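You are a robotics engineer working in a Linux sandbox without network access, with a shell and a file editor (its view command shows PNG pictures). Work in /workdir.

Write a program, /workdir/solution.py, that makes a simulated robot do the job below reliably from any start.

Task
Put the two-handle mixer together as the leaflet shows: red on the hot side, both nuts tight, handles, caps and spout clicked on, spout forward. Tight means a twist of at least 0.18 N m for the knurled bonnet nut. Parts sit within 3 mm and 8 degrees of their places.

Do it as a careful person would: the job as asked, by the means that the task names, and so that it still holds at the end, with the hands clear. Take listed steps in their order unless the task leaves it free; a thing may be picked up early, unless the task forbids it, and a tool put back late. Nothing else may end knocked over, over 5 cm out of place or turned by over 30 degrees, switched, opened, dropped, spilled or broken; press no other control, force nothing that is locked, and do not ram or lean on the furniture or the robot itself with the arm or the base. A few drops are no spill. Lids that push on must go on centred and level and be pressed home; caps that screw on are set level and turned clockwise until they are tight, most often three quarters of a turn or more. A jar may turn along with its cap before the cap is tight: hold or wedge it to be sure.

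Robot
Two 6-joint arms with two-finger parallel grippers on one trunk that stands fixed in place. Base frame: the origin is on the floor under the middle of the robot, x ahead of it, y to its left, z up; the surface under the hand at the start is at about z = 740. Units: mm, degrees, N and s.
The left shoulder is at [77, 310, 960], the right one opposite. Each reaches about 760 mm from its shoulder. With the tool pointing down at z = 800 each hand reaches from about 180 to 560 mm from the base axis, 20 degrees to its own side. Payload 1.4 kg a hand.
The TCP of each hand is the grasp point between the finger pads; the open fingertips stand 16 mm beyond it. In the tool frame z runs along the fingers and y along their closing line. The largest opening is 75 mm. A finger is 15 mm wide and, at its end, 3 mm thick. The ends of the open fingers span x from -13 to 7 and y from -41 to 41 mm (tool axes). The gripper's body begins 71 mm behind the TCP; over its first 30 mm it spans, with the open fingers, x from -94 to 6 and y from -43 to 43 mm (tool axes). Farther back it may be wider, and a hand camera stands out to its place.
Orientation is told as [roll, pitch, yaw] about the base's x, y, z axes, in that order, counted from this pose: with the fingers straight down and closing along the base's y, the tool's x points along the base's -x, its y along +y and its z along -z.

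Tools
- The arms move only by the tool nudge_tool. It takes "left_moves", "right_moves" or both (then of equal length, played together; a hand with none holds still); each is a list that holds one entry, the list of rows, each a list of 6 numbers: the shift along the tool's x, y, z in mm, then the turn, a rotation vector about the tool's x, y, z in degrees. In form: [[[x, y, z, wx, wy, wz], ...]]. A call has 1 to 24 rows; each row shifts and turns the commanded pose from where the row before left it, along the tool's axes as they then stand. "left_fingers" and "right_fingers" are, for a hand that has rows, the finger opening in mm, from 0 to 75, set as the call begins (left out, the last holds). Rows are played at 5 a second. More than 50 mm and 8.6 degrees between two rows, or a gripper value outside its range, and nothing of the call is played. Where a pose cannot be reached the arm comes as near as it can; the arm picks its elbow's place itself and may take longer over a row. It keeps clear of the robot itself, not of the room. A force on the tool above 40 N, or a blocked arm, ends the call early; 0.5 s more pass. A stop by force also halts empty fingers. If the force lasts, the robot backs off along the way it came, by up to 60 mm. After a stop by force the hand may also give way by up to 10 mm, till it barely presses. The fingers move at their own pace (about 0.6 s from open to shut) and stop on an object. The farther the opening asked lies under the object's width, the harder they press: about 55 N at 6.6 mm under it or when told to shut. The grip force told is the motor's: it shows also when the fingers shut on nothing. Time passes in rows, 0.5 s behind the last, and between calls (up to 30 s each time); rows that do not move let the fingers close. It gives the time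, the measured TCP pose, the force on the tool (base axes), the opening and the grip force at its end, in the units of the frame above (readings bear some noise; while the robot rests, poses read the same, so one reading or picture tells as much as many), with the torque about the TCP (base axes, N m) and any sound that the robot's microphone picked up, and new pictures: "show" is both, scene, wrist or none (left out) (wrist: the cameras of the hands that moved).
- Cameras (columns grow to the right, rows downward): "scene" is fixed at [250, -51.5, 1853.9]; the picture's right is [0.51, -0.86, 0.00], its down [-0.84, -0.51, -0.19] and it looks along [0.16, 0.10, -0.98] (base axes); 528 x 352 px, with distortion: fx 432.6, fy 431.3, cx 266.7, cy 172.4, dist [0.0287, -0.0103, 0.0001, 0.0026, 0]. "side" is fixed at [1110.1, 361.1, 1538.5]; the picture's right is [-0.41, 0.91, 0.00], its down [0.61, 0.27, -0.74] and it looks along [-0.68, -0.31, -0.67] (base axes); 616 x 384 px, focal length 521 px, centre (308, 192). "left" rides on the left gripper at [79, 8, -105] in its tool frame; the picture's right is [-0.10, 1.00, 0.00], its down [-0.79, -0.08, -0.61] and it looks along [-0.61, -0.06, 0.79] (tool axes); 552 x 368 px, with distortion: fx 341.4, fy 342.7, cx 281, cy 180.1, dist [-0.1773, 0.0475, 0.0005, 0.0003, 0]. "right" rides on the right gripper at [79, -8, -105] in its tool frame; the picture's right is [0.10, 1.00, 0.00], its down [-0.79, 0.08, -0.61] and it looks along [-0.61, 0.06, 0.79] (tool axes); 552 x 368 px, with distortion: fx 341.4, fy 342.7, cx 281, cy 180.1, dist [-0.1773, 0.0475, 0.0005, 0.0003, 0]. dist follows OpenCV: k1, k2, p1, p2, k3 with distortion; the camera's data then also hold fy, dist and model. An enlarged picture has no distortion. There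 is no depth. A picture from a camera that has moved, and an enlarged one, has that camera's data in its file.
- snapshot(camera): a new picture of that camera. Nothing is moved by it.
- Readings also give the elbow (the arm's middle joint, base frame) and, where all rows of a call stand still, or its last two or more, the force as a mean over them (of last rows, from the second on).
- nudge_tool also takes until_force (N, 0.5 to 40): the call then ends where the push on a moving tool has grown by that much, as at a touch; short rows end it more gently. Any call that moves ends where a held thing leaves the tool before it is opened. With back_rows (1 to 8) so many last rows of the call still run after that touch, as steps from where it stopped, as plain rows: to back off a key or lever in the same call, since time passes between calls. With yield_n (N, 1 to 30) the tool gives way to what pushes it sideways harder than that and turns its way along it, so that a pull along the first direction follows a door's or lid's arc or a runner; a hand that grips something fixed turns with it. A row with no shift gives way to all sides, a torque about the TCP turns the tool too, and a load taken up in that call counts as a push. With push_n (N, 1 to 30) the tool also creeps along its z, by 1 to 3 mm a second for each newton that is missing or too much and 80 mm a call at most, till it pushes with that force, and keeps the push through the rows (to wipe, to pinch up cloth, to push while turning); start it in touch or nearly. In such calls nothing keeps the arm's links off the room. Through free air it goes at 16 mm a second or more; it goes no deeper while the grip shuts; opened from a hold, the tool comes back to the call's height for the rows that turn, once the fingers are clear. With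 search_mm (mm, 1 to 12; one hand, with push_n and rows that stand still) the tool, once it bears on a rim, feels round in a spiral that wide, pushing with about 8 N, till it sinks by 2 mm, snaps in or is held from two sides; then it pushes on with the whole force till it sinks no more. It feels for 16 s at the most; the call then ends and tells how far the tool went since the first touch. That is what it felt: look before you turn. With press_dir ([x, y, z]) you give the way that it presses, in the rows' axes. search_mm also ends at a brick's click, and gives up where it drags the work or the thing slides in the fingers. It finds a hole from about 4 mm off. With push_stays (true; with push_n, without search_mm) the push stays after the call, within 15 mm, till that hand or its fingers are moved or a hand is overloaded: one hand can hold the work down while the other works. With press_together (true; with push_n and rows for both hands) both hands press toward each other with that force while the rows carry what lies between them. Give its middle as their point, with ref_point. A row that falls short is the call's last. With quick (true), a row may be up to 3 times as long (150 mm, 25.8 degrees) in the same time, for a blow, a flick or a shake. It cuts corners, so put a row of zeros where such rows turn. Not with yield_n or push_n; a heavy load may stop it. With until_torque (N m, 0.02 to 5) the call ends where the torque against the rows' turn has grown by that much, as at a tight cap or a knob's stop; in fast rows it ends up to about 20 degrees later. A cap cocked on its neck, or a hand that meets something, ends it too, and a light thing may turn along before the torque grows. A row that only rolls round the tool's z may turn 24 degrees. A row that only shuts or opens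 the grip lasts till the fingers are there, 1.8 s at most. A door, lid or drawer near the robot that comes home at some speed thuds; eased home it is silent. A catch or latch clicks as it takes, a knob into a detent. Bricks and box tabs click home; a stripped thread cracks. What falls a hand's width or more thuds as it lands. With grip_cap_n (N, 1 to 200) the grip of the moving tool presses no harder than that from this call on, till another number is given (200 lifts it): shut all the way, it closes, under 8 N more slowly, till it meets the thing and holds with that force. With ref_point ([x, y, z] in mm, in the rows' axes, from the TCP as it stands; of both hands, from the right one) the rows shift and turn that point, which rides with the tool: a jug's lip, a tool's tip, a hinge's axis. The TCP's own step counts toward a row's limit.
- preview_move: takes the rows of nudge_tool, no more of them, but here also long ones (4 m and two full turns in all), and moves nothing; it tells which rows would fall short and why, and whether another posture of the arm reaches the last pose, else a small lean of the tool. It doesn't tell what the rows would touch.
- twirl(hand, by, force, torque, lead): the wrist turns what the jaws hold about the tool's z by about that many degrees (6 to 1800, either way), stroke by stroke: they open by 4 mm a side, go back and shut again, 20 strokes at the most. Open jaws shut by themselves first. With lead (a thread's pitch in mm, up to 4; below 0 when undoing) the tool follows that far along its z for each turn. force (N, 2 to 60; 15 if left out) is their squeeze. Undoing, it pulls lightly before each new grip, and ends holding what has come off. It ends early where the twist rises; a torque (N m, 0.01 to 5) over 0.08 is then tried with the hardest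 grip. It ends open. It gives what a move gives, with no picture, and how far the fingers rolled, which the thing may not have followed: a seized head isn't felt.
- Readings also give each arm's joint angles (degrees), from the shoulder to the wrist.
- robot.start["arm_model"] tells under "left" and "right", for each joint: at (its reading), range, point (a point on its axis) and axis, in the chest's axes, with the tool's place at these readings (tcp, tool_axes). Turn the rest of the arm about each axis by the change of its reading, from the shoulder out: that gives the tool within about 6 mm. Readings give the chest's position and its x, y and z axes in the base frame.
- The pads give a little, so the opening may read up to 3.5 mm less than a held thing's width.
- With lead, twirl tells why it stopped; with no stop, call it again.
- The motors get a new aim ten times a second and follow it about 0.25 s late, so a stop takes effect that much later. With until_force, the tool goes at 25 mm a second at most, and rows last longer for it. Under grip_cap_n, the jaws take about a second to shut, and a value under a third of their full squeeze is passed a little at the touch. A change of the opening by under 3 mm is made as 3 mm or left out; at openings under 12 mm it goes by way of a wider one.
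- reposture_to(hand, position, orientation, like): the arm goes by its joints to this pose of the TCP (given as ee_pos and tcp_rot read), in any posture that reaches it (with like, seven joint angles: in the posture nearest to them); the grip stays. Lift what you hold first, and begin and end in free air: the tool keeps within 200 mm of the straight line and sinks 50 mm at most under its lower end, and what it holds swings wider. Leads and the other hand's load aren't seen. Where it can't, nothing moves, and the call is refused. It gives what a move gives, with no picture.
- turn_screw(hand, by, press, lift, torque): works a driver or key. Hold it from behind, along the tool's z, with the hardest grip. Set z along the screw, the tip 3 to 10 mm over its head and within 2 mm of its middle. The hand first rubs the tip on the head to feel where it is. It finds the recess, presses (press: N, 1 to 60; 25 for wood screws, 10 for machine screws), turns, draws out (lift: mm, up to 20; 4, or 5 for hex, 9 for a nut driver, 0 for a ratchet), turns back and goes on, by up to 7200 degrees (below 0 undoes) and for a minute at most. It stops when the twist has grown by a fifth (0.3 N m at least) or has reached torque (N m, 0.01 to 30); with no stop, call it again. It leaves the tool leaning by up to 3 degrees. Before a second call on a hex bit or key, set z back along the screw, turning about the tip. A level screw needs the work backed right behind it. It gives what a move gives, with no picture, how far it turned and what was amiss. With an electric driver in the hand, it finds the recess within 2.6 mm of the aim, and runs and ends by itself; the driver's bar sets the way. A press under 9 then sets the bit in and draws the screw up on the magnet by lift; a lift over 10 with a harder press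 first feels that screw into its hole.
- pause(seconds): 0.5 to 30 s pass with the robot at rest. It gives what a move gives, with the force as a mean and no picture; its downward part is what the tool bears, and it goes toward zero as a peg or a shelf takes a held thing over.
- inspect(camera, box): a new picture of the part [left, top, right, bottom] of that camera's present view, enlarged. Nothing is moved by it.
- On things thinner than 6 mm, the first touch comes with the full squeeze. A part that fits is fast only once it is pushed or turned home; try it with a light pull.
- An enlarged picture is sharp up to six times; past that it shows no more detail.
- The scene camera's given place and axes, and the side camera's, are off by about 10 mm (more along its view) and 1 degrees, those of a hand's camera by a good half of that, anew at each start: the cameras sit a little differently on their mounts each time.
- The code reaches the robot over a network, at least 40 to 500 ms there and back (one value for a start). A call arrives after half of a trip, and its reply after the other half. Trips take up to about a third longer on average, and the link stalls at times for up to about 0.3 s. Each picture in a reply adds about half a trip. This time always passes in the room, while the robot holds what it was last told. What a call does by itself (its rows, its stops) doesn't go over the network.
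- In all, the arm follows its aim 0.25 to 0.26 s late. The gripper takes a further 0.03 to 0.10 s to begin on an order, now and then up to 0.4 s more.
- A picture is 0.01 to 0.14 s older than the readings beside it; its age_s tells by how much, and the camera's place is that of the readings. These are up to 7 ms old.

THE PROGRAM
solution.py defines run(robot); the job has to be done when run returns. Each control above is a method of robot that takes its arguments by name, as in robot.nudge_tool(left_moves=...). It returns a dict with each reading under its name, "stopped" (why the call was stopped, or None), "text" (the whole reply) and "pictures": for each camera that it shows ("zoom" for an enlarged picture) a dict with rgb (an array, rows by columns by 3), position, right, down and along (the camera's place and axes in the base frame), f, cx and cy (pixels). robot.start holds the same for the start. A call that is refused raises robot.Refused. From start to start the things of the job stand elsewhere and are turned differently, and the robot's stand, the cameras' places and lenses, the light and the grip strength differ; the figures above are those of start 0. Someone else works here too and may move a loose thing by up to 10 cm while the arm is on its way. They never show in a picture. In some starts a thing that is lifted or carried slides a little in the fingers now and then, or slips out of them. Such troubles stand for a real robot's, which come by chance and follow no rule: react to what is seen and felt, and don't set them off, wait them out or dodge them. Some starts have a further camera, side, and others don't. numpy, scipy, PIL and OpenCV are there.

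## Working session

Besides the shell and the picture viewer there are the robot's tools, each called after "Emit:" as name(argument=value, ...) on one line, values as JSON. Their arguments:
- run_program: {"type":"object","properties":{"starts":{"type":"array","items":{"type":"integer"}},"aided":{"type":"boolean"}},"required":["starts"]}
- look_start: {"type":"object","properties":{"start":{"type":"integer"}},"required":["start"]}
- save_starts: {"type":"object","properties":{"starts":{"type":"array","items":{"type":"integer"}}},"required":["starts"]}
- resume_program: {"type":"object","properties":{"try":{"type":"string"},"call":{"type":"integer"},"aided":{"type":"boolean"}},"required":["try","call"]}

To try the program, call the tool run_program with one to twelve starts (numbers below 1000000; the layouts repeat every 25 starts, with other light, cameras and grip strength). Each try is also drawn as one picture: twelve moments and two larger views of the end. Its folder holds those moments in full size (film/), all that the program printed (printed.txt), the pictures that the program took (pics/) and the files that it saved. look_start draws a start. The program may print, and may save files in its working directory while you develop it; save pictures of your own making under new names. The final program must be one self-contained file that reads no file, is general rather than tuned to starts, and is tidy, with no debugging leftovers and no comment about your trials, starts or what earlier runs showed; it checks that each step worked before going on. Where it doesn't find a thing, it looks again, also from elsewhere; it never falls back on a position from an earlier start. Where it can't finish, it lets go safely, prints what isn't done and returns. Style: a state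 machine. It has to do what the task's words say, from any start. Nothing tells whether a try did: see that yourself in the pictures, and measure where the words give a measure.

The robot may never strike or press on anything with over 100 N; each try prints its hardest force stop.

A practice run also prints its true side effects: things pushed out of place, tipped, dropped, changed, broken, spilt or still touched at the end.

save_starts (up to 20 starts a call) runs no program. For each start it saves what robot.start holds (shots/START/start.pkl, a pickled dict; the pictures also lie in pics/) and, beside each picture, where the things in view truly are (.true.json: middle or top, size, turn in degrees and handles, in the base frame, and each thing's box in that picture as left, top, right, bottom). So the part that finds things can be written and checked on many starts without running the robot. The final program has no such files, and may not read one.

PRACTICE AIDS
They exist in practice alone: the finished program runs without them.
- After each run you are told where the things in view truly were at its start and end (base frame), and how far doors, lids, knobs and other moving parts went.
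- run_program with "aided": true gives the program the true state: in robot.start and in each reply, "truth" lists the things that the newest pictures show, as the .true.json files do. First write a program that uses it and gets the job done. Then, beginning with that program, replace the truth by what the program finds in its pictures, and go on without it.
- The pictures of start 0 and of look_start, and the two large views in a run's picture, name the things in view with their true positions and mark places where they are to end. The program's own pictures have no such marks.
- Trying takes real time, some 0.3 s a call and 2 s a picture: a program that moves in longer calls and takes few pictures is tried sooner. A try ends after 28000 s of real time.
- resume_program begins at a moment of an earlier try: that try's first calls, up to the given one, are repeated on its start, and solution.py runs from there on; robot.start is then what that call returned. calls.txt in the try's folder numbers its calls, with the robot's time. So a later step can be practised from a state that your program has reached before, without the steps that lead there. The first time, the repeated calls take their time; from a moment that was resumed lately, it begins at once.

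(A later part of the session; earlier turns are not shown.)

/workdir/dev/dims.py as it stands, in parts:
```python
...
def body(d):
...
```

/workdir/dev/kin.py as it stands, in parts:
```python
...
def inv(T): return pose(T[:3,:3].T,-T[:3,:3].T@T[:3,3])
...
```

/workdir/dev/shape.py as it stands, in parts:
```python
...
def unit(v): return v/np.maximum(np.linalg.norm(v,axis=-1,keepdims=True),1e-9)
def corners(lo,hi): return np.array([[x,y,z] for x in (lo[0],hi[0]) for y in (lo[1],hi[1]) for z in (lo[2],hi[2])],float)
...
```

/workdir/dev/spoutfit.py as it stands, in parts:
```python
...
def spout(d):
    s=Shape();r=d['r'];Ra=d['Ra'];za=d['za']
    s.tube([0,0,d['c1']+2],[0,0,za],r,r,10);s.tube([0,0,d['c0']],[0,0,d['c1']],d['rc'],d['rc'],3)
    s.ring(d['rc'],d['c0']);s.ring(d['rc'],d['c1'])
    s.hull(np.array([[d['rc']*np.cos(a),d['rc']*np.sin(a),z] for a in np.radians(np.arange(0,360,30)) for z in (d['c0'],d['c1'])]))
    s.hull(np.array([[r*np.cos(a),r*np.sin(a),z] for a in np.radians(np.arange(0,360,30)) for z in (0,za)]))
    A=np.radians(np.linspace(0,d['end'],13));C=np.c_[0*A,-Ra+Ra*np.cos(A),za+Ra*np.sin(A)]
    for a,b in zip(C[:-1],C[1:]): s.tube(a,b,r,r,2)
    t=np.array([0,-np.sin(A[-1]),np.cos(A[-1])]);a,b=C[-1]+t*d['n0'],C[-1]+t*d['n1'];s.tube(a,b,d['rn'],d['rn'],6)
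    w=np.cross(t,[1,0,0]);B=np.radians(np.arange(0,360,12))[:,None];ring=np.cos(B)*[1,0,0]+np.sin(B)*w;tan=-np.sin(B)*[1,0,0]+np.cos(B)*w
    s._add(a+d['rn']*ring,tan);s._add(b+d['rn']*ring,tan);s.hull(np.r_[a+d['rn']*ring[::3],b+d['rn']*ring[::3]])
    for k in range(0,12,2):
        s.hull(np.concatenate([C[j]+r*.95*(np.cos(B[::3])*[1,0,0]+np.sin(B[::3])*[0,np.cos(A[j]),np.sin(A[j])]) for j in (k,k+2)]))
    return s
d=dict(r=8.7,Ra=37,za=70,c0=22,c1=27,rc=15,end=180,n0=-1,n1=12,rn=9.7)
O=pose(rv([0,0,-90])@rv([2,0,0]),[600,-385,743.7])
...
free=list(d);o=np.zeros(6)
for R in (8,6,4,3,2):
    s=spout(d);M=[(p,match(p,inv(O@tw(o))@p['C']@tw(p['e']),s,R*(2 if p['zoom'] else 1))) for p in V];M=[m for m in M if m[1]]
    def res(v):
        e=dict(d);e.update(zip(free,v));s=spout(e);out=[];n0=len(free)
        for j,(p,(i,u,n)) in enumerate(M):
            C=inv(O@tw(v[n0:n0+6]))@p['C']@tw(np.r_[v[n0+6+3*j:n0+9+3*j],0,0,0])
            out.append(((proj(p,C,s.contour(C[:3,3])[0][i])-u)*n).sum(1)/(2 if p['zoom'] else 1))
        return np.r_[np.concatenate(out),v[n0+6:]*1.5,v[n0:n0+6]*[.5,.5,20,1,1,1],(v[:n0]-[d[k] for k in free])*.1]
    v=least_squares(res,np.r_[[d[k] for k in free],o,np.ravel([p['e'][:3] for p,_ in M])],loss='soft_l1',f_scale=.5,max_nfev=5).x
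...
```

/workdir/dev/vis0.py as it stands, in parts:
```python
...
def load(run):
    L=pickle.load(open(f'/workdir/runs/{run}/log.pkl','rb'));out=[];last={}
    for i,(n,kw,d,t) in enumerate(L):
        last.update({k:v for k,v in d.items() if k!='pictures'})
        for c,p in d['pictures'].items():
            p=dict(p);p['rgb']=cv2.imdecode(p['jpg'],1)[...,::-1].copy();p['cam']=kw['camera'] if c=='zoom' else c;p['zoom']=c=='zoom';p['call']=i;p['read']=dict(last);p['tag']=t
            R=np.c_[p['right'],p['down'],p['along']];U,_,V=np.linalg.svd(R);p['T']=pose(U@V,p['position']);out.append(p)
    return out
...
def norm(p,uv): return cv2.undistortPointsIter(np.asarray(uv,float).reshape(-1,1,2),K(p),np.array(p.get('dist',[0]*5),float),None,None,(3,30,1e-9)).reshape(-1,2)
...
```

View /workdir/tmp/a.png

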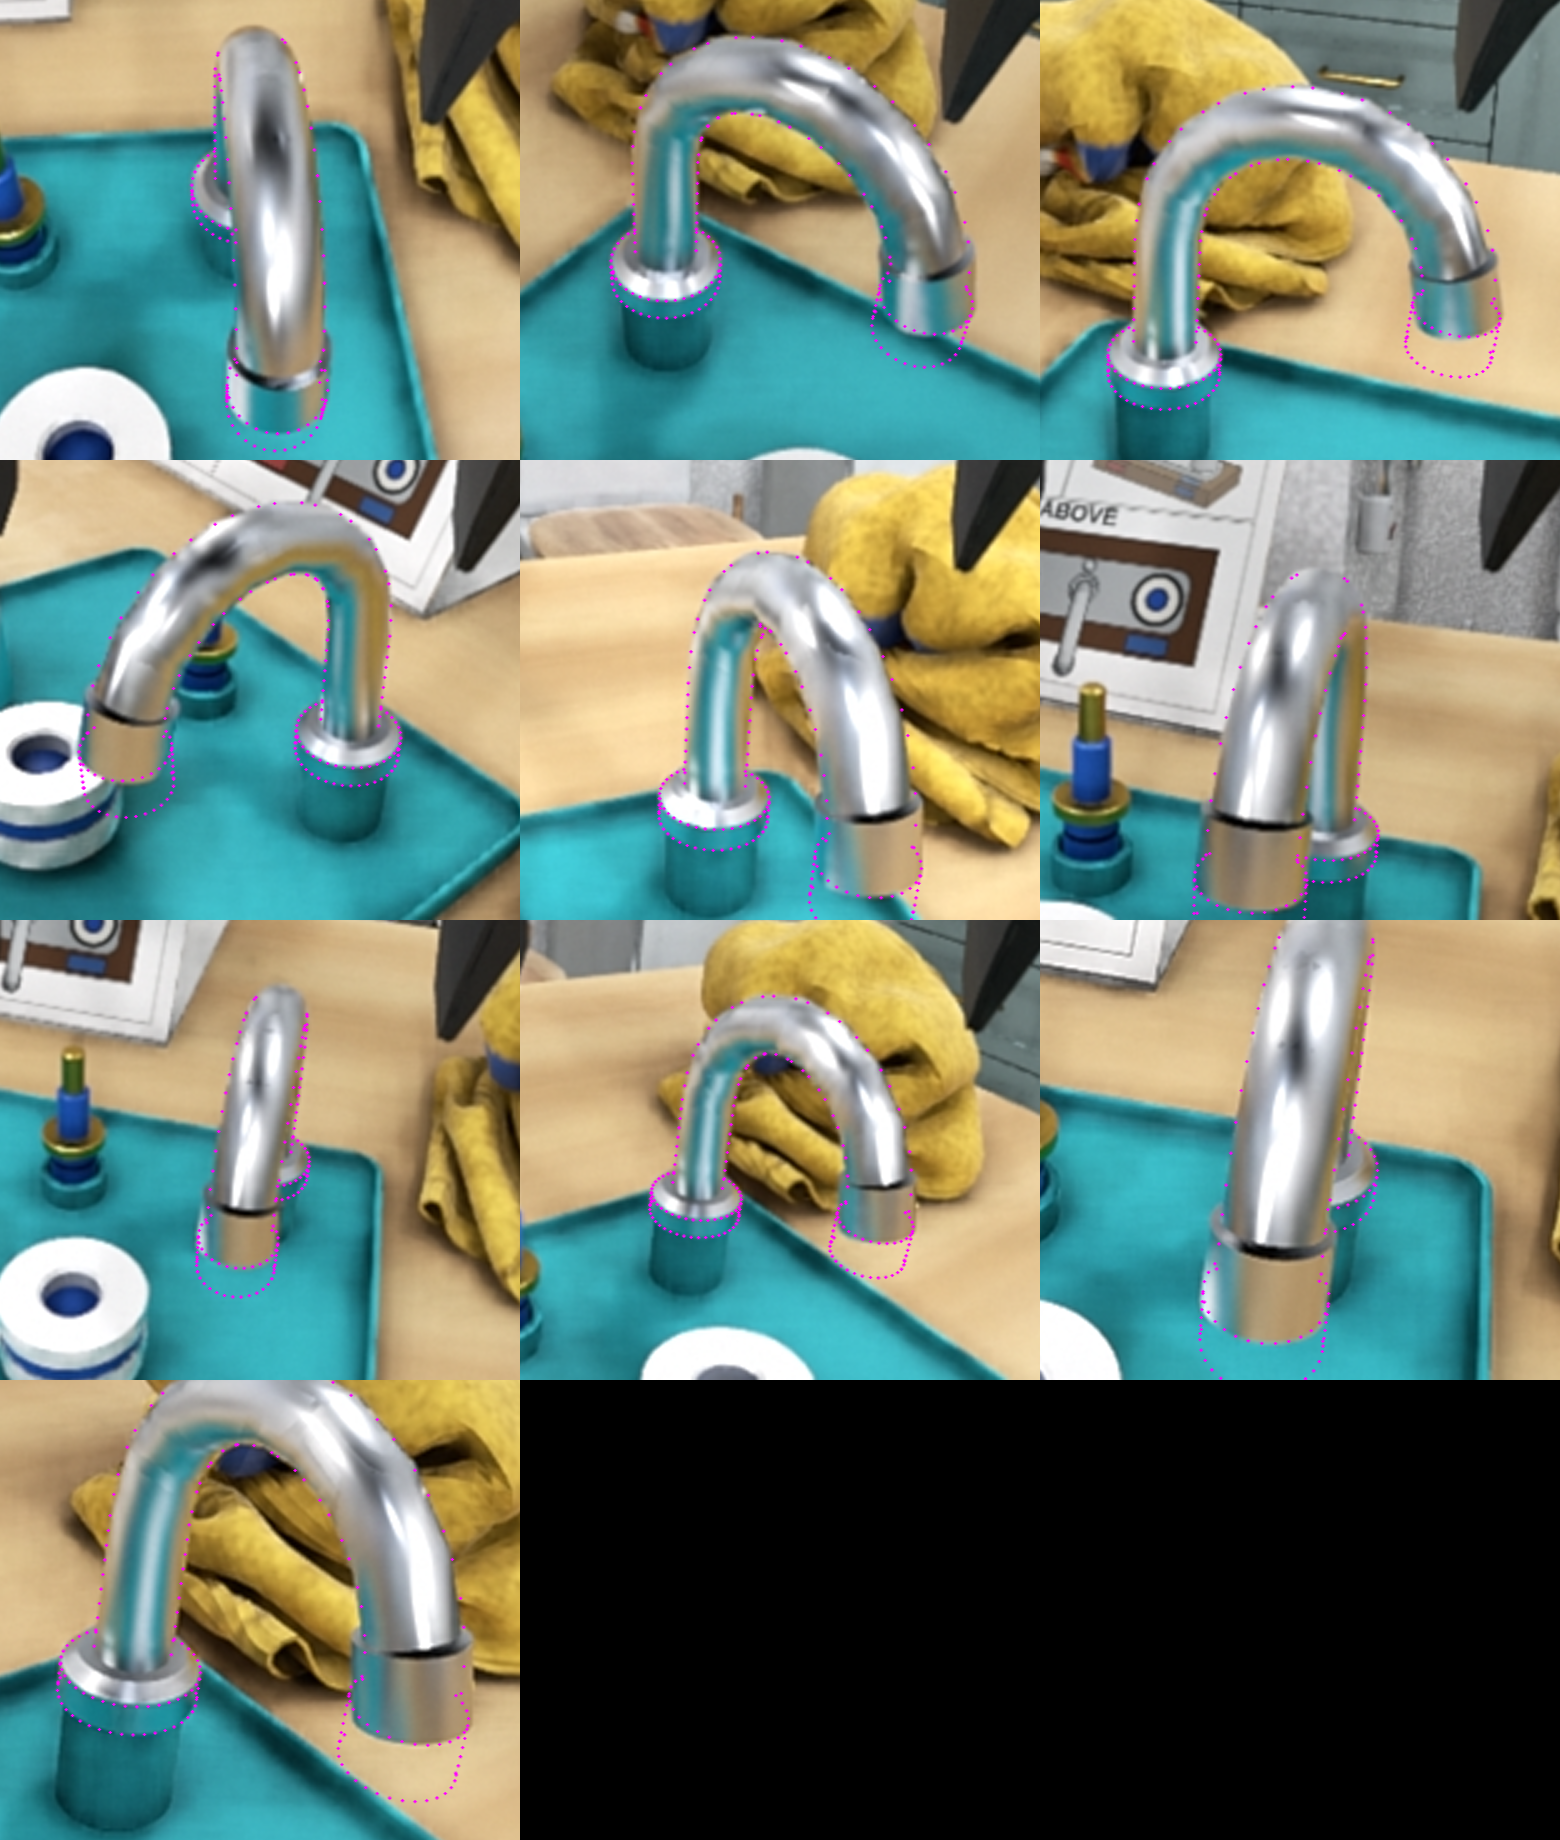

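```bash
cd /workdir; python3 - <<'EOF'
s=open('dev/spoutfit.py').read()
s=s.replace("d=dict(r=8.7,Ra=37,za=70,c0=22,c1=27,rc=15,end=180,n0=-1,n1=12,rn=9.7)","d=dict(r=8.2,Ra=36.5,za=69,c0=23,c1=29,rc=15,end=175,n0=63,n1=74,rn=9.7,yn=73.5,ny=0)")
s=s.replace("t=np.array([0,-np.sin(A[-1]),np.cos(A[-1])]);a,b=C[-1]+t*d['n0'],C[-1]+t*d['n1']","a,b=np.array([0,-d['yn'],d['n1']]),np.array([0,-d['yn']+d['ny'],d['n0']]);t=unit(b-a)")
s=s.replace("for R in (8,6,4,3,2):","for R in (6,4,3,3,2,2):").replace("v[n0:n0+6]*[.5,.5,20,1,1,1]","v[n0:n0+6]*[3,3,200,10,3,3]").replace("v[n0+6:]*1.5","v[n0+6:]*3").replace("V[:12]","V[:6]")
open('dev/spoutfit.py','w').write(s)
EOF
rm -f tmp/a.png; time python3 dev/spoutfit.py
```

```text
10
0.7692382333199621 [ 0.3   1.38  0.    0.11  0.01 -0.24] {'r': 8.31, 'Ra': 35.78, 'za': 68.17, 'c0': 22.66, 'c1': 30.58, 'rc': 14.54, 'end': 174.98, 'n0': 63.86, 'n1': 73.32, 'rn': 9.56, 'yn': 73.84, 'ny': 0.37}
0.41573681709844157 [ 0.4   1.19  0.   -0.04 -0.26 -0.1 ] {'r': 8.31, 'Ra': 35.67, 'za': 68.46, 'c0': 23.35, 'c1': 30.62, 'rc': 14.91, 'end': 176.7, 'n0': 64.6, 'n1': 72.7, 'rn': 10.06, 'yn': 73.25, 'ny': -0.34}
0.3284844296236774 [ 0.44  1.04 -0.   -0.19 -0.35 -0.06] {'r': 8.32, 'Ra': 35.65, 'za': 68.37, 'c0': 23.47, 'c1': 30.68, 'rc': 14.98, 'end': 177.25, 'n0': 64.09, 'n1': 71.67, 'rn': 10.28, 'yn': 72.74, 'ny': -0.95}
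0.3080104084625782 [ 0.39  1.09 -0.   -0.2  -0.34 -0.03] {'r': 8.33, 'Ra': 35.6, 'za': 68.42, 'c0': 23.51, 'c1': 30.67, 'rc': 14.99, 'end': 176.86, 'n0': 63.86, 'n1': 71.35, 'rn': 10.28, 'yn': 72.61, 'ny': -1.23}
0.2805448186783827 [ 0.33  1.04 -0.   -0.31 -0.36 -0.01] {'r': 8.33, 'Ra': 35.67, 'za': 68.28, 'c0': 23.58, 'c1': 30.71, 'rc': 15.02, 'end': 176.02, 'n0': 63.57, 'n1': 71.11, 'rn': 10.24, 'yn': 72.58, 'ny': -1.43}
0.270877700761624 [ 0.38  1.01  0.   -0.33 -0.39  0.01] {'r': 8.33, 'Ra': 35.74, 'za': 68.23, 'c0': 23.59, 'c1': 30.72, 'rc': 15.03, 'end': 177.14, 'n0': 63.5, 'n1': 71.12, 'rn': 10.22, 'yn': 72.55, 'ny': -1.55}
real	0m8.907s
user	0m11.097s
sys	0m0.117s
```

View /workdir/tmp/a.png

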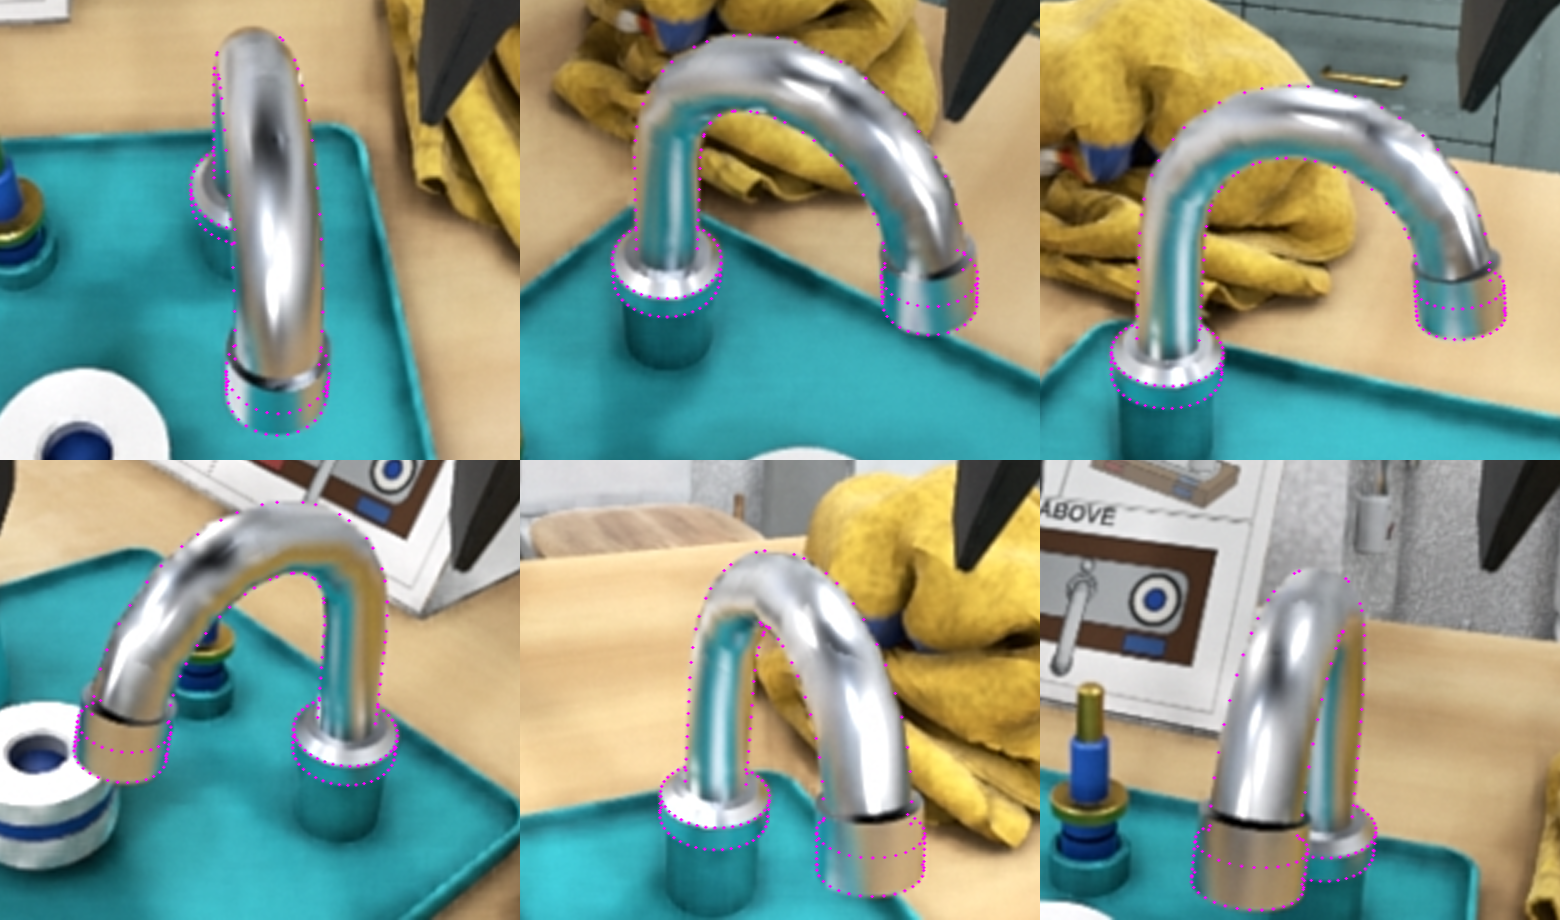

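```bash
cd /workdir; python3 -c "
import pickle;d=pickle.load(open('tmp/body.pkl','rb'));print(d)"; mkdir -p src; cat > src/a_geometry.py <<'EOF'
"""Puts the two-handle mixer together in the order of its leaflet.

The arms are soft and their readings are degrees off, so the work goes by sight: edge models of
the parts are fitted to the pictures, and one Kalman filter holds the arms' errors, the cameras'
mounts and the places of all things. The body is first drawn near and turned to face the robot,
where both hands can work on it from above. Units: mm, degrees, N, N m.
"""
import math
from dataclasses import dataclass

import cv2
import numpy as np
from scipy.spatial import ConvexHull
from scipy.spatial.transform import Rotation

TABLE = 740.0
SIDES = {"left": 1, "right": -1}


# ---------------------------------------------------------------- geometry

DOWN = np.diag([-1.0, 1.0, -1.0])
UP = np.array([0.0, 0.0, 1.0])


def rot(vector):
    x, y, z = np.radians(vector)
    angle = math.sqrt(x * x + y * y + z * z) + 1e-12
    K = np.array([[0, -z, y], [z, 0, -x], [-y, x, 0]]) / angle
    return np.eye(3) + math.sin(angle) * K + (1 - math.cos(angle)) * K @ K


def rotvec(R):
    return np.degrees(Rotation.from_matrix(R).as_rotvec())


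def pose(R, place):
    T = np.eye(4)
    T[:3, :3], T[:3, 3] = R, place
    return T


def shift(x=0.0, y=0.0, z=0.0):
    return pose(np.eye(3), (x, y, z))


def flat(x, y, z, yaw=0.0):
    return pose(rot((0, 0, yaw)), (x, y, z))


def twist(v):
    return pose(rot(v[3:]), v[:3])


def untwist(T):
    return np.r_[T[:3, 3], rotvec(T[:3, :3])]


def inverse(T):
    return pose(T[:3, :3].T, -T[:3, :3].T @ T[:3, 3])


def apply(T, points):
    return np.asarray(points, float) @ T[:3, :3].T + T[:3, 3]


def length(v):
    return np.linalg.norm(v, axis=-1)


def unit(v):
    return v / np.maximum(length(v)[..., None], 1e-9)


def wrap(angle):
    return (angle + 180) % 360 - 180


def bearing(v):
    return math.degrees(math.atan2(v[1], v[0]))


def tilt(T):
    return math.degrees(math.acos(np.clip(T[2, 2], -1, 1)))


def aim(yaw, lean):
    """A hand's orientation: fingers down, tipped forward by lean, and turned to face yaw."""
    return rot((0, 0, yaw)) @ rot((0, -lean, 0)) @ DOWN


def between(A, B, step, turn):
    """The poses on the straight way from A to B, without A."""
    move = untwist(inverse(A) @ B)
    count = math.ceil(max(length(move[:3]) / step, length(move[3:]) / turn, 1e-6))
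    return [A @ twist(move * (i + 1) / count) for i in range(count)]


class Linkage:
    """One arm's joints as its motors read them."""

    REST = np.array([0, 0, 90, 90, 90, 0.0])
    LOW = np.array([-148, -88, 2, -88, 2, -118.0])
    HIGH = np.array([173, 118, 175, 88, 178, 118.0])
    STIFFNESS = np.radians([80, 80, 80, 10, 10, 10])
    MASSES = np.array([1.4, 1.0, 0.45, 0.4, 0.7])

    def __init__(self, side, height):
        self.side = side
        self.foot = np.array([60, 300 * side, height])
        self.pivots = self.foot + [[0, 0, 0], [20, 0, 0], [20, 0, 264], [265, 0, 324], [265, 0, 250], [265, 0, 250]]
        self.axes = np.array([[0, 0, -side], [0, 1, 0], [0, 1, 0], [0, 1, 0], [side, 0, 0], [0, 0, side]], float)
        self.tool = pose(DOWN, self.foot + [221, 0, 83.7])

    def forward(self, joints):
        """The tool's pose, and each joint's pivot and axis."""
        T, pivots, axes = np.eye(4), [], []
        for pivot, axis, angle in zip(self.pivots, self.axes, joints - self.REST):
            pivots.append(apply(T, pivot))
            axes.append(T[:3, :3] @ axis)
            R = rot(axis * angle)
            T = T @ pose(R, pivot - R @ pivot)
        return T @ self.tool, np.array(pivots), np.array(axes)

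    def solve(self, T):
        """The joints for a pose, and by how much (mm or degrees) they stay inside their limits."""
        R = T[:3, :3]
        wrist = T[:3, 3] - 166.3 * R[:, 2] - 44 * R[:, 0] - self.foot
        swing = bearing(wrist)
        local = rot((0, 0, -swing)) @ R
        sway = math.degrees(math.asin(np.clip(local[1, 2], -1, 1)))
        lean = math.degrees(math.atan2(local[0, 2], -local[2, 2]))
        out = math.hypot(*wrist[:2]) - 20 - 74 * math.sin(math.radians(lean))
        up = wrist[2] + 74 * math.cos(math.radians(lean))
        upper, fore = 264.0, math.hypot(245, 60)
        spare = upper + fore - math.hypot(out, up)
        span = np.clip(math.hypot(out, up), 20, upper + fore - 1e-6)
        elbow = math.degrees(math.acos((span**2 - upper**2 - fore**2) / (2 * upper * fore))) + bearing((245, 60))
        shoulder = 90 - bearing((out, up)) - math.degrees(math.acos((upper**2 + span**2 - fore**2) / (2 * upper * span)))
        roll = bearing(((rot((0, -lean, 0)) @ rot((sway, 0, 0))).T @ local @ DOWN)[:, 0])
        joints = np.array([-self.side * swing, shoulder, elbow, 180 - lean - shoulder - elbow,
                           90 + self.side * sway, self.side * roll])
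        return joints, min(spare, (joints - self.LOW).min(), (self.HIGH - joints).min())

    def weight(self, joints):
        """The torque that the arm's own weight puts on each joint."""
        T, pivots, axes = self.forward(joints)
        middles = np.array([pivots[1:3].mean(0), pivots[2:4].mean(0), pivots[3], pivots[4], apply(T, (-40, 0, -100))])
        moments = np.cross(middles - pivots[:, None], -9.81e-3 * self.MASSES[:, None] * UP)
        return (np.einsum("jkc,jc->jk", moments, axes) * np.triu(np.ones((6, 5)), -1)).sum(1)

    def jacobian(self, joints, point):
        """Joint torques for each unit of force at a point and of torque."""
        _, pivots, axes = self.forward(joints)
        return np.c_[np.cross(axes, point - pivots) / 1000, axes]

EOF
cat > src/b_shapes.py <<'EOF'

# ---------------------------------------------------------------- shapes


def box(low, high):
    return np.array([(x, y, z) for x in (low[0], high[0]) for y in (low[1], high[1]) for z in (low[2], high[2])], float)


def circle(radius, z=0.0, at=(0, 0), count=16):
    angles = np.linspace(0, 2 * np.pi, count, endpoint=False)
    return np.c_[at[0] + radius * np.cos(angles), at[1] + radius * np.sin(angles), np.full(count, z)]


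def rounded(x, y, radii, z):
    """The outline of a rectangle of half sizes x and y with round corners."""
    points = []
    for k, ((sx, sy), r) in enumerate(zip(((1, 1), (-1, 1), (-1, -1), (1, -1)), radii)):
        for angle in np.radians(np.linspace(0, 90, 7) + 90 * k):
            points.append((sx * (x - r) + r * math.cos(angle), sy * (y - r) + r * math.sin(angle), z))
    return points + points[:1]


class Shape:
    """A thing's edges, round sides and solids, in its own frame."""

    def __init__(self):
        self.edges = np.zeros((0, 7))    # point, direction, trust
        self.sides = np.zeros((0, 8))    # point on the axis, axis, radius, slope
        self.solids = []                 # bounding planes, and the profile of a turned solid
        self.skin = np.zeros((0, 3))

    def line(self, points, step=2.0, trust=1.0):
        points = np.array(points, float)
        for a, b in zip(points[:-1], points[1:]):
            count = math.ceil(length(b - a) / step - 1e-6)
            u = (np.arange(count)[:, None] + 0.5) / max(count, 1)
            self.edges = np.r_[self.edges, np.c_[a + u * (b - a), np.tile([*unit(b - a), trust], (count, 1))]]
        return self

    def ring(self, radius, z, at=(0, 0), trust=1.0, frame=np.eye(4)):
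        count = int(np.clip(radius * 4, 20, 56))
        points, along = circle(radius, z, at, count), np.cross(UP, circle(1, count=count))
        self.edges = np.r_[self.edges, np.c_[apply(frame, points), along @ frame[:3, :3].T, np.full(count, trust)]]
        return self

    def tube(self, a, b, first, last, step=2.0):
        a, b = np.array(a, float), np.array(b, float)
        count = math.ceil(length(b - a) / step)
        u = (np.arange(count)[:, None] + 0.5) / count
        self.sides = np.r_[self.sides, np.c_[a + u * (b - a), np.tile(unit(b - a), (count, 1)),
                                             first + u * (last - first), np.full(count, (last - first) / length(b - a))]]
        return self

    def hull(self, points, profile=None):
        self.solids.append((np.unique(ConvexHull(points).equations.round(4), axis=0), profile))
        if profile is None:
            self.skin = np.r_[self.skin, points]
        return self

    def turned(self, profile, bore=(0, 0), at=(0, 0), shown=True):
        """A solid of (radius, z) pairs from the bottom up; bore is its hole's radius and floor."""
        profile = np.array(profile, float)
        for (r0, z0), (r1, z1) in zip(profile[:-1], profile[1:]):
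            if shown and z1 - z0 > 2.4:
                self.tube((*at, z0), (*at, z1), r0, r1, 1.5 if z1 - z0 < 30 else 3)
        for radius, z in profile:
            self.skin = np.r_[self.skin, circle(radius, z, at, 10)]
        r = profile[:, 0].max()
        return self.hull(box((at[0] - r, at[1] - r, profile[0, 1]), (at[0] + r, at[1] + r, profile[-1, 1])),
                         (np.array(at), profile, bore))

    @property
    def ball(self):
        middle = (self.skin.min(0) + self.skin.max(0)) / 2
        return middle, length(self.skin - middle).max()

    def contour(self, eye):
        """Edge points, their directions and trust, with the round sides' outlines as seen from eye."""
        centre, axis, radius, slope = self.sides[:, :3], self.sides[:, 3:6], self.sides[:, 6:7], self.sides[:, 7:]
        height = ((eye - centre) * axis).sum(1, keepdims=True)
        toward = eye - centre - height * axis
        cos = np.clip((radius + slope * height) / (length(toward)[:, None] + 1e-9), -1, 1)
        toward = unit(toward)
        lines = [self.edges]
        for sign in (1, -1):
            out = cos * toward + sign * np.sqrt(1 - cos * cos) * np.cross(axis, toward)
            lines.append(np.c_[centre + radius * out, unit(axis + slope * out), np.abs(cos) < 0.98])
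        lines = np.concatenate(lines)
        return lines[:, :3], lines[:, 3:6], lines[:, 6]

    def hides(self, points, eye, inset=0.35):
        """Which points the solids, shrunk by inset, cover from eye."""
        rays, hidden = eye - points, np.zeros(len(points), bool)
        for planes, profile in self.solids:
            rate = rays @ planes[:, :3].T
            rate[np.abs(rate) < 1e-9] = 1e-9
            cross = -(points @ planes[:, :3].T + planes[:, 3] + inset) / rate
            enter, leave = np.where(rate < 0, cross, 0).max(1).clip(0), np.where(rate > 0, cross, 1).min(1)
            hit = np.nonzero((enter < leave) & ~hidden)[0]
            if profile is not None and len(hit):
                at, outer, (bore, floor) = profile
                steps = enter[hit, None] + (leave - enter)[hit, None] * np.linspace(0, 1, 40) ** 1.5
                way = points[hit, None] + rays[hit, None] * steps[..., None]
                r, z = length(way[..., :2] - at), way[..., 2]
                wall = np.minimum(*(np.interp(z + d, outer[:, 1], outer[:, 0]) for d in (-inset, inset)))
                hit = hit[((r < wall - inset) & ((r > bore + inset) | (z < floor - inset) | (bore == 0))).any(1)]
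            hidden[hit] = True
        return hidden

    def distance(self, points):
        """How far each point lies outside the solids (never more than it truly does)."""
        least = np.full(len(points), np.inf)
        for planes, profile in self.solids:
            if profile is None:
                gap = (points @ planes[:, :3].T + planes[:, 3]).max(1)
            else:
                at, outer, _ = profile
                beside = length(points[:, :2] - at)[:, None] - np.maximum(outer[:-1, 0], outer[1:, 0])
                beyond = np.maximum(points[:, 2:] - outer[1:, 1], outer[:-1, 1] - points[:, 2:])
                gap = (np.hypot(beside.clip(0), beyond.clip(0)) + np.maximum(beside, beyond).clip(None, 0)).min(1)
            least = np.minimum(least, gap)
        return least


WELLS = {"hot": (-76, 0), "cold": (76, 0)}
GUIDE = (0, 25)
TRAY_FLOOR = 3.7
SOCKETS = {"green": {"hot cartridge": (0, 75), "rod": (70, 75)},
           "teal": {"cold cartridge": (-5, 75), "spout": (65, 75)}}


def body_shape():
    shape = Shape().hull(box((-124.5, -54.5, 0), (124.5, 54.5, 35.5)))
    shape.line(rounded(124.8, 54.6, [0] * 4, 35.3), 8, 0.15)
    shape.line(rounded(105, 29.9, (12, 29.9, 29.9, 12), 49.5), 5, 0.15)
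    shape.hull(np.array(rounded(105, 29.5, (12, 29, 29, 12), 38)[::3] + rounded(105, 29.5, (12, 29, 29, 12), 49.5)[::3]))
    for at in WELLS.values():
        x0, x1 = at[0] - 20.1, at[0] + 20.1
        shape.line([(x0, -50.4, 37.6), (x1, -50.4, 37.6), (x1, -35.1, 37.6), (x0, -35.1, 37.6), (x0, -50.4, 37.6)], 4)
        shape.line([(x0, -55.9, 12.9), (x1, -55.9, 12.9), (x1, -55.9, 27.4), (x0, -55.9, 27.4), (x0, -55.9, 12.9)], 5, 0.5)
        shape.turned([(11.8, 51), (11.8, 72), (12.2, 73), (12.2, 85)], (9, 55), at)
        shape.ring(8.5, 84, at).ring(11.3, 86, at).ring(11.8, 51, at, 0.3)
    shape.turned([(14.9, 51), (14.9, 75.5)], (9.5, 55)).ring(9.06, 75.5).ring(14, 76.5).ring(14.9, 51, trust=0.3)
    return shape.turned([(5, 51), (5, 74)], (3, 55), GUIDE).ring(5, 74, GUIDE)


def tray_shape(colour):
    shape = Shape().hull(box((-108, -118, 0), (108, 118, TRAY_FLOOR - 0.5)))
    shape.line(rounded(110, 120, [10] * 4, 0.5), 8, 0.3).line(rounded(109, 119, [9] * 4, 9), 8, 0.3)
    for sign in (-1, 1):
        shape.hull(box((-109, sign * 116, 0), (109, sign * 119.5, 9.5)))
        shape.hull(box((sign * 106, -119, 0), (sign * 109.5, 119, 9.5)))
    for name, at in SOCKETS[colour].items():
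        radius, top = {"rod": (5.5, 28), "spout": (12.3, 26)}.get(name, (11.5, 11))
        shape.turned([(radius, TRAY_FLOOR), (radius, top)], (radius - 2.5, TRAY_FLOOR), at, shown=False)
    return shape


def spout_shape():
    shape = Shape().turned([(8.7, 0), (8.7, 23.5), (15, 23.5), (15, 30.7), (11, 33), (8.3, 33), (8.3, 68.3)])
    shape.ring(15, 23.5).ring(15, 30.7)
    frames = [shift(y=-35.7, z=68.3) @ twist((0, 0, 0, angle, 0, 0)) @ shift(y=35.7) for angle in np.linspace(0, 168, 13)]
    for a, b in zip(frames[:-1], frames[1:]):
        shape.tube(a[:3, 3], b[:3, 3], 8.3, 8.3, 4)
    for a, b in zip(frames[:-2:2], frames[2::2]):
        shape.hull(np.r_[apply(a, circle(8, count=8)), apply(b, circle(8, count=8))])
    end = frames[-1]
    shape.tube(apply(end, (0, 0, -1)), apply(end, (0, 0, 12.5)), 10.2, 10.2).ring(10.2, -1, frame=end).ring(10.2, 12.5, frame=end)
    return shape.hull(apply(end, np.r_[circle(10.2, -1, count=10), circle(10.2, 12.5, count=10)]))


def finger_shape(gap):
    shape = Shape()
    for sign in (-1, 1):
        def finger(*points):
            return [(x, sign * (gap / 2 + y), z) for x, y, z in points]
        shape.line(finger((6, 3, 15), (6, 7.6, -11.2), (6, 22.2, -46.4)), 3)
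        shape.line(finger((6, 2.4, 16), (6, 0, 16)), 0.6)
        shape.line(finger((5, 0, 16), (-5.7, 0, 16), (-23.8, 0.3, -5), (-50, 2.3, -33)), 2.5)
        shape.hull(np.array(finger((6, 0, 16), (6, 2.8, 16), (-5.7, 0, 16), (-5.7, 2, 16), (6, 0, -11), (6, 7.6, -11), (-29, 1, -11))))
        shape.hull(np.array(finger((6, 0, -11), (6, 7.6, -11), (-29, 1, -11), (6, 2, -75), (6, 28, -75), (6, 28, -58),
                                   (-80, 4, -75), (-75, 4, -58))))
    return shape.hull(box((-94, -43, -101), (6, 43, -68)))


def hand_skin(gap, side):
    """Points all over a hand and its camera."""
    points = []
    for z in (16, 12, 8, 3, -3, -11, -22, -34, -46, -58, -72):
        thick, back = np.interp(-z, (-16, 11, 58), (3, 7.6, 28)), np.interp(-z, (-16, 5, 58), (-5.7, -23.8, -75))
        for u in np.linspace(0, 1, 5):
            points += [(6 + u * (back - 6), sign * (gap / 2 + y), z) for sign in (-1, 1) for y in (0, thick + u * (3 - thick))]
    points += [(x, y, z) for x in np.linspace(-94, 6, 6) for y in np.linspace(-48, 48, 7) for z in (-71, -100)]
    points += [(x, 8 * side + y, z) for x in (25, 45, 65, 80, 100) for y in (-15, 0, 15) for z in (-95, -112, -130)]
    return np.array(points)


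SHAPES = {
    "seat": Shape().turned([(8.1, 0), (8.1, 9.3), (7.5, 10)], (3.2, 0)).ring(7.7, 9.7).ring(7.7, 0.4).ring(3.2, 10, trust=0.3),
    "cartridge": Shape().turned([(8.3, 0), (8.3, 21.8), (11.3, 21.8), (11.3, 26.4), (5.7, 26.4), (5.7, 44.1), (3.9, 44.1), (3.9, 61.3)])
    .ring(11.3, 21.8).ring(11.3, 26.2).ring(5.7, 26.4).ring(3.9, 44.1).ring(3.3, 62),
    "nut": Shape().turned([(16.2, 0), (16.2, 16.3), (15.8, 17)], (6.5, 0)).ring(15.8, 17).ring(6.5, 17).ring(16.2, 0, trust=0.3),
    "bell": Shape().turned([(25, 0), (21.2, 45.4), (18.3, 49)], (6.6, 0)).ring(18.3, 49).ring(6.6, 49).ring(21.2, 45.4, trust=0.3)
    .ring(25, 0, trust=0.3),
    "handle": Shape().turned([(8, 0), (8, 8), (21.7, 8), (21.7, 17.4), (20.5, 17.4), (20.5, 24.2), (21.7, 24.2), (21.7, 30), (21.4, 31)],
                             (8.4, 23.4)).ring(21.4, 31).ring(9.5, 31).ring(8.4, 23.4).ring(20.5, 17.4).ring(21.7, 24.2, trust=0.3)
    .ring(21.7, 8, trust=0.3),
    "cap": Shape().turned([(8.2, 0), (8.2, 7), (11, 7), (11, 14.5), (9.5, 16)]).ring(11, 7).ring(11, 14.5).ring(9.5, 16, trust=0.3)
    .ring(8.2, 0.5, trust=0.3),
    "spout": spout_shape(),
    "rod": Shape().turned([(2.36, 0), (2.36, 85.3), (6.5, 85.3), (6.5, 98.4), (5, 100)]).ring(6.5, 85.3).ring(6.5, 98.4).ring(5, 100),
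}

EOF
cat > src/c_vision.py <<'EOF'

# ---------------------------------------------------------------- fitting shapes to pictures


def sample(image, pixels):
    pixels = pixels.astype(np.float32)
    return cv2.remap(image, pixels[..., 0], pixels[..., 1], cv2.INTER_LINEAR)


class Picture:
    def __init__(self, data, camera):
        self.camera = camera
        self.image = cv2.GaussianBlur(np.asarray(data["rgb"], np.float32), (0, 0), 0.7)
        self.size = np.array(self.image.shape[1::-1])
        self.focal = np.array([data["f"], data.get("fy", data["f"])])
        self.centre = np.array([data["cx"], data["cy"]])
        self.lens = np.array(data.get("dist", np.zeros(5)), float)
        self.grains = {}

    def project(self, points):
        """The pixels of points given in the camera's frame."""
        ray = points[..., :2] / np.maximum(points[..., 2:], 1.0)
        ray = ray / np.maximum(1, length(ray)[..., None] / 1.5)
        x, y = ray[..., 0], ray[..., 1]
        r2, (k1, k2, p1, p2, _) = x * x + y * y, self.lens
        scale = 1 + k1 * r2 + k2 * r2 * r2
        bent = np.stack([x * scale + 2 * p1 * x * y + p2 * (r2 + 2 * x * x),
                         y * scale + p1 * (r2 + 2 * y * y) + 2 * p2 * x * y], -1)
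        return bent * self.focal + self.centre

    def shows(self, points, border=3):
        pixels = self.project(points)
        return (points[..., 2] > 20) & (pixels > border).all(-1) & (pixels < self.size - 1 - border).all(-1)

    def grain(self, blur):
        """The way the edges run at each pixel, as cosine and sine of twice their angle."""
        if not self.grains:
            gx, gy = (cv2.Sobel(self.image, cv2.CV_32F, *order, scale=1 / 8) for order in ((1, 0), (0, 1)))
            xx, yy, xy = (gx * gx).sum(2), (gy * gy).sum(2), (gx * gy).sum(2)
            peak = cv2.dilate(xx + yy, np.ones((3, 3))) + 25
            self.grains[0] = np.dstack([(xx - yy) / peak, 2 * xy / peak])
        if blur not in self.grains:
            self.grains[blur] = cv2.GaussianBlur(self.grains[0], (0, 0), blur) * math.hypot(1, blur)
        return self.grains[blur]


class Outline:
    """What a picture should show of a shape at pose T (in the camera's frame), behind the blockers."""

    def __init__(self, picture, shape, T, blockers):
        eye = inverse(T)[:3, 3]
        points, along, trust = shape.contour(eye)
        seen = picture.shows(apply(T, points)) & (trust > 0)
        seen[seen] = ~shape.hides(points[seen], eye)
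        for other, place in blockers:
            back = inverse(place)
            seen[seen] = ~other.hides(apply(back @ T, points[seen]), back[:3, 3], -0.4)
        self.points, self.trust = points[seen], trust[seen]
        spots = apply(T, self.points)
        self.pixels = picture.project(spots)
        way = unit(picture.project(apply(T, self.points + 0.1 * along[seen])) - self.pixels)
        self.normals = np.c_[-way[:, 1], way[:, 0]]
        self.grain = np.c_[self.normals[:, 0] ** 2 - self.normals[:, 1] ** 2, 2 * self.normals.prod(1)]
        motions = np.concatenate([np.tile(np.eye(3), (len(spots), 1, 1)), np.radians(np.cross(np.eye(3), self.points[:, None]))], 1)
        self.flow = (picture.project(spots[:, None] + 0.01 * motions @ T[:3, :3].T) - self.pixels[:, None]) * 100
        self.enough = len(spots) >= 14

    def agreement(self, picture):
        return float((sample(picture.grain(0), self.pixels[None])[0] * self.grain).sum(1).mean()) if self.enough else 0.0


@dataclass
class Fit:
    T: np.ndarray          # the thing in the camera's frame
    weight: np.ndarray     # how firmly the edges fix each small motion of it
    pull: np.ndarray       # which way they would still draw it
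    score: float


def refine(picture, shape, T, expected, firmness, blockers):
    """Draws a pose onto the nearest edges, held by the expected pose."""
    for reach in (3, 2, 2):
        outline = Outline(picture, shape, T, blockers)
        if not outline.enough:
            return Fit(T, np.zeros((6, 6)), np.zeros(6), 0.0)
        steps = np.arange(-reach - 1, reach + 1.1, 0.5)
        colours = sample(picture.image, outline.pixels[:, None] + outline.normals[:, None] * steps[:, None])
        change = length(colours[:, 2:] - colours[:, :-2])
        before, here, after = change[:, :-2], change[:, 1:-1], change[:, 2:]
        offsets = steps[2:-2] + 0.25 * (before - after) / np.minimum(before - 2 * here + after, -1e-3)
        strength = ((here >= before) & (here > after)) * here**3 / (here**2 + 64) / (here.max(1, keepdims=True) + 1e-3)
        A = np.einsum("nkc,nc->nk", outline.flow, outline.normals)
        move, rows, home = np.zeros(6), np.arange(len(A)), untwist(inverse(T) @ expected)
        for width in (0.6 * reach, 0.4 * reach, 0.3 * reach, 0.5):
            weights = strength / (1 + ((offsets - (A @ move)[:, None]) / width) ** 2) ** 2
            best = weights.argmax(1)
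            weights = weights[rows, best] * outline.trust
            weight, pull = A.T @ (A * weights[:, None]), A.T @ (weights * offsets[rows, best])
            move = np.linalg.solve(weight + firmness, pull + firmness @ home)
        T = T @ twist(move)
    return Fit(T, weight, pull - weight @ move, Outline(picture, shape, T, blockers).agreement(picture))


def locate(picture, shape, expected, spread, blockers=(), count=1200):
    """The pose that best explains the picture's edges, searched within the covariance spread."""
    outline = Outline(picture, shape, expected, blockers)
    if not outline.enough:
        return Fit(expected, np.zeros((6, 6)), np.zeros(6), 0.0)
    rng, firmness = np.random.default_rng(0), np.linalg.inv(spread)
    some = rng.permutation(len(outline.points))[:220]
    points, grain = outline.points[some].astype(np.float32), outline.grain[some].astype(np.float32)
    root = np.linalg.cholesky(spread)
    flow = np.swapaxes(outline.flow[some], 1, 2).reshape(-1, 6) @ root
    values, axes = np.linalg.eigh(flow.T @ flow / len(some))
    pixels, root = np.sqrt(np.maximum(values, 1e-9)), root @ axes
    guesses, span = np.r_[np.zeros((1, 6)), rng.normal(size=(count, 6)) * 1.2], pixels.max() / 4
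    while True:
        moves = guesses @ root.T
        turns = expected[:3, :3] @ Rotation.from_rotvec(np.radians(moves[:, 3:])).as_matrix()
        spots = points @ np.swapaxes(turns, 1, 2).astype(np.float32) + apply(expected, moves[:, :3])[:, None].astype(np.float32)
        blur = max(b for b in (0, 1, 2, 3, 4, 6) if b <= span * 0.8)
        scores = (sample(picture.grain(blur), picture.project(spots)) * grain).sum(2).mean(1) - 0.004 * (guesses**2).sum(1)
        best = []
        for i in np.argsort(-scores)[:300]:
            if len(best) < 24 and (not best or length((guesses[best] - guesses[i]) * pixels).min() > max(span * 0.7, 1.5)):
                best.append(i)
        guesses = guesses[best]
        if span < 1:
            break
        parents = guesses[(rng.random(count) ** 2 * len(best)).astype(int)]
        guesses = np.r_[guesses, parents + rng.normal(size=(count, 6)) * np.minimum(span / pixels, 0.6)]
        span *= 0.6

    def worth(fit):
        off = untwist(inverse(expected) @ fit.T)
        return fit.score - 0.004 * off @ firmness @ off

    starts = [expected] + [expected @ twist(root @ guess) for guess in guesses[:3]]
    return max((refine(picture, shape, T, expected, firmness, blockers) for T in starts), key=worth)

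EOF
cat > src/d_belief.py <<'EOF'

# ---------------------------------------------------------------- what is known, and how well


class Belief:
    """A Kalman filter over the small errors of all frames."""

    FLOOR = np.diag([0.08, 0.08, 0.08, 0.08, 0.08, 0.08]) ** 2    # what no single picture can beat

    def __init__(self):
        self.mean, self.cov = np.zeros(0), np.zeros((0, 0))

    def add(self, sigmas):
        slots = np.arange(len(sigmas)) + len(self.mean)
        self.mean, self.cov = np.r_[self.mean, np.zeros(len(sigmas))], np.pad(self.cov, (0, len(sigmas)))
        self.loosen(slots, sigmas)
        return slots

    def loosen(self, slots, sigmas):
        self.cov[slots, slots] += np.square(sigmas)

    def fade(self, slots, keep, sigmas):
        """Lets errors be partly forgotten and drawn anew."""
        self.mean[slots] *= keep
        self.cov[slots] *= np.reshape(keep, (-1, 1))
        self.cov[:, slots] *= keep
        self.loosen(slots, np.sqrt(1 - np.square(keep)) * sigmas)

    def relation(self, a, b, state=None):
        """Frame b as seen from frame a (None: the room), and how that changes with the state."""
        state = self.mean if state is None else state
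        A, B = np.eye(4) if a is None else a.at(state), b.at(state)
        T = inverse(A) @ B
        slope = np.zeros((6, len(state)))
        of_a, of_b = set() if a is None else a.depends(), b.depends()
        for slot in of_a ^ of_b:
            nudged = state.copy()
            nudged[slot] += 0.01
            D = inverse(T) @ (inverse(a.at(nudged)) @ B if slot in of_a else inverse(A) @ b.at(nudged))
            slope[:, slot] = np.r_[D[:3, 3], np.degrees([D[2, 1] - D[1, 2], D[0, 2] - D[2, 0], D[1, 0] - D[0, 1]]) / 2] * 100
        return T, slope

    def spread(self, a, b):
        T, slope = self.relation(a, b)
        return T, slope @ self.cov @ slope.T + self.FLOOR

    def surprise(self, a, b, fit):
        """The squared distance, in standard deviations, of a fit from what was believed."""
        T, spread = self.spread(a, b)
        pull = fit.pull - fit.weight @ untwist(inverse(fit.T) @ T)
        move = np.linalg.solve(fit.weight + np.linalg.inv(spread), pull)
        return float(move @ np.linalg.solve(spread, move))

    def update(self, a, b, fit):
        soften = np.linalg.inv(np.eye(6) + fit.weight @ self.FLOOR)
        weight, pull, state = soften @ fit.weight, soften @ fit.pull, self.mean
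        for _ in range(4):
            T, slope = self.relation(a, b, state)
            off = untwist(inverse(fit.T) @ T) - slope @ (state - self.mean)
            gain = self.cov @ slope.T @ np.linalg.inv(np.eye(6) + weight @ slope @ self.cov @ slope.T)
            last, state = state, self.mean + gain @ (pull - weight @ off)
            if np.abs(state - last).max() < 0.5:
                break
        self.mean = state
        self.cov = self.cov - gain @ weight @ slope @ self.cov
        self.cov = (self.cov + self.cov.T) / 2


class Frame:
    """A pose that rides on a parent frame (None: the room), with six errors in the belief."""

    def __init__(self, belief, parent, base, sigmas):
        self.belief, self.parent, self.base = belief, parent, base
        self.slots = belief.add(sigmas)

    def at(self, state):
        local = self.base @ twist(state[self.slots])
        return local if self.parent is None else self.parent.at(state) @ local

    def depends(self):
        return set(self.slots) | (set() if self.parent is None else self.parent.depends())

    @property
    def T(self):
        return self.at(self.belief.mean)

    @property
    def local(self):
        return self.base @ twist(self.belief.mean[self.slots])

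    def put(self, parent, base, sigmas):
        """Forgets the old pose."""
        self.parent, self.base = parent, base
        self.belief.fade(self.slots, np.zeros(6), sigmas)

    def loosen(self, sigmas):
        self.belief.loosen(self.slots, sigmas)

    def hand_over(self, parent, sigmas):
        """Makes the frame ride on another parent from where it is now."""
        belief = self.belief
        self.base, slope = belief.relation(parent, self)
        change = np.eye(len(belief.mean))
        change[self.slots] = slope
        self.parent, belief.mean[self.slots], belief.cov = parent, 0, change @ belief.cov @ change.T
        self.loosen(sigmas)


class Thing(Frame):
    def __init__(self, belief, name, shape, base, sigmas):
        super().__init__(belief, None, base, sigmas)
        self.name, self.shape = name, shape

EOF
```

```text
(array([ 3.34603708, -1.3702976 , -6.7605223 , -0.41599793,  1.05737326,
        1.89869557,  1.08455806]), {'H': np.float64(37.56190349745171), 'D': np.float64(51.08631734274613), 'y': np.float64(0.19267223144836584), 'wx': np.float64(75.98543113870768), 'bx': np.float64(124.7593909996383), 'by': np.float64(54.58211123197732), 'bz': np.float64(35.334178883288374), 'l0': np.float64(55.89233662478762), 'l1': np.float64(96.13555591257509), 'ly0': np.float64(-50.39865131594395), 'ly1': np.float64(-35.07860898741652), 's0': np.float64(55.9835932046049), 's1': np.float64(96.1312609002835), 'sy': np.float64(-55.92282752477097), 'sz0': np.float64(12.908246018907716), 'sz1': np.float64(27.40695586312309), 'wr': np.float64(11.813680282633987), 'wr2': np.float64(12.163960109406599), 'wz': np.float64(85.48715790926853), 'wi': np.float64(8.502219412480596), 'wiz': np.float64(83.99220448682641), 'wo': np.float64(10.093606371299686), 'dx':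 70, 'dy': np.float64(29.870976146292026), 'dz': np.float64(49.46220411023333), 'cr': np.float64(14.821837881063948), 'cz': np.float64(76.24846776898008), 'ci': np.float64(9.055574037487515), 'ciz': np.float64(75.45879958533533), 'co': np.float64(15.08844676586715), 'gr': np.float64(4.849058768633779), 'gz': np.float64(72.16561305151735), 'gy': np.float64(25.004060112826227)}, array([[-6.15661475e-01,  7.88010754e-01,  0.00000000e+00,
         5.37736730e+02],
       [-7.88010754e-01, -6.15661475e-01,  0.00000000e+00,
        -5.20416041e+01],
       [ 0.00000000e+00,  0.00000000e+00,  1.00000000e+00,
         7.40000005e+02],
       [ 0.00000000e+00,  0.00000000e+00,  0.00000000e+00,
         1.00000000e+00]]))
```

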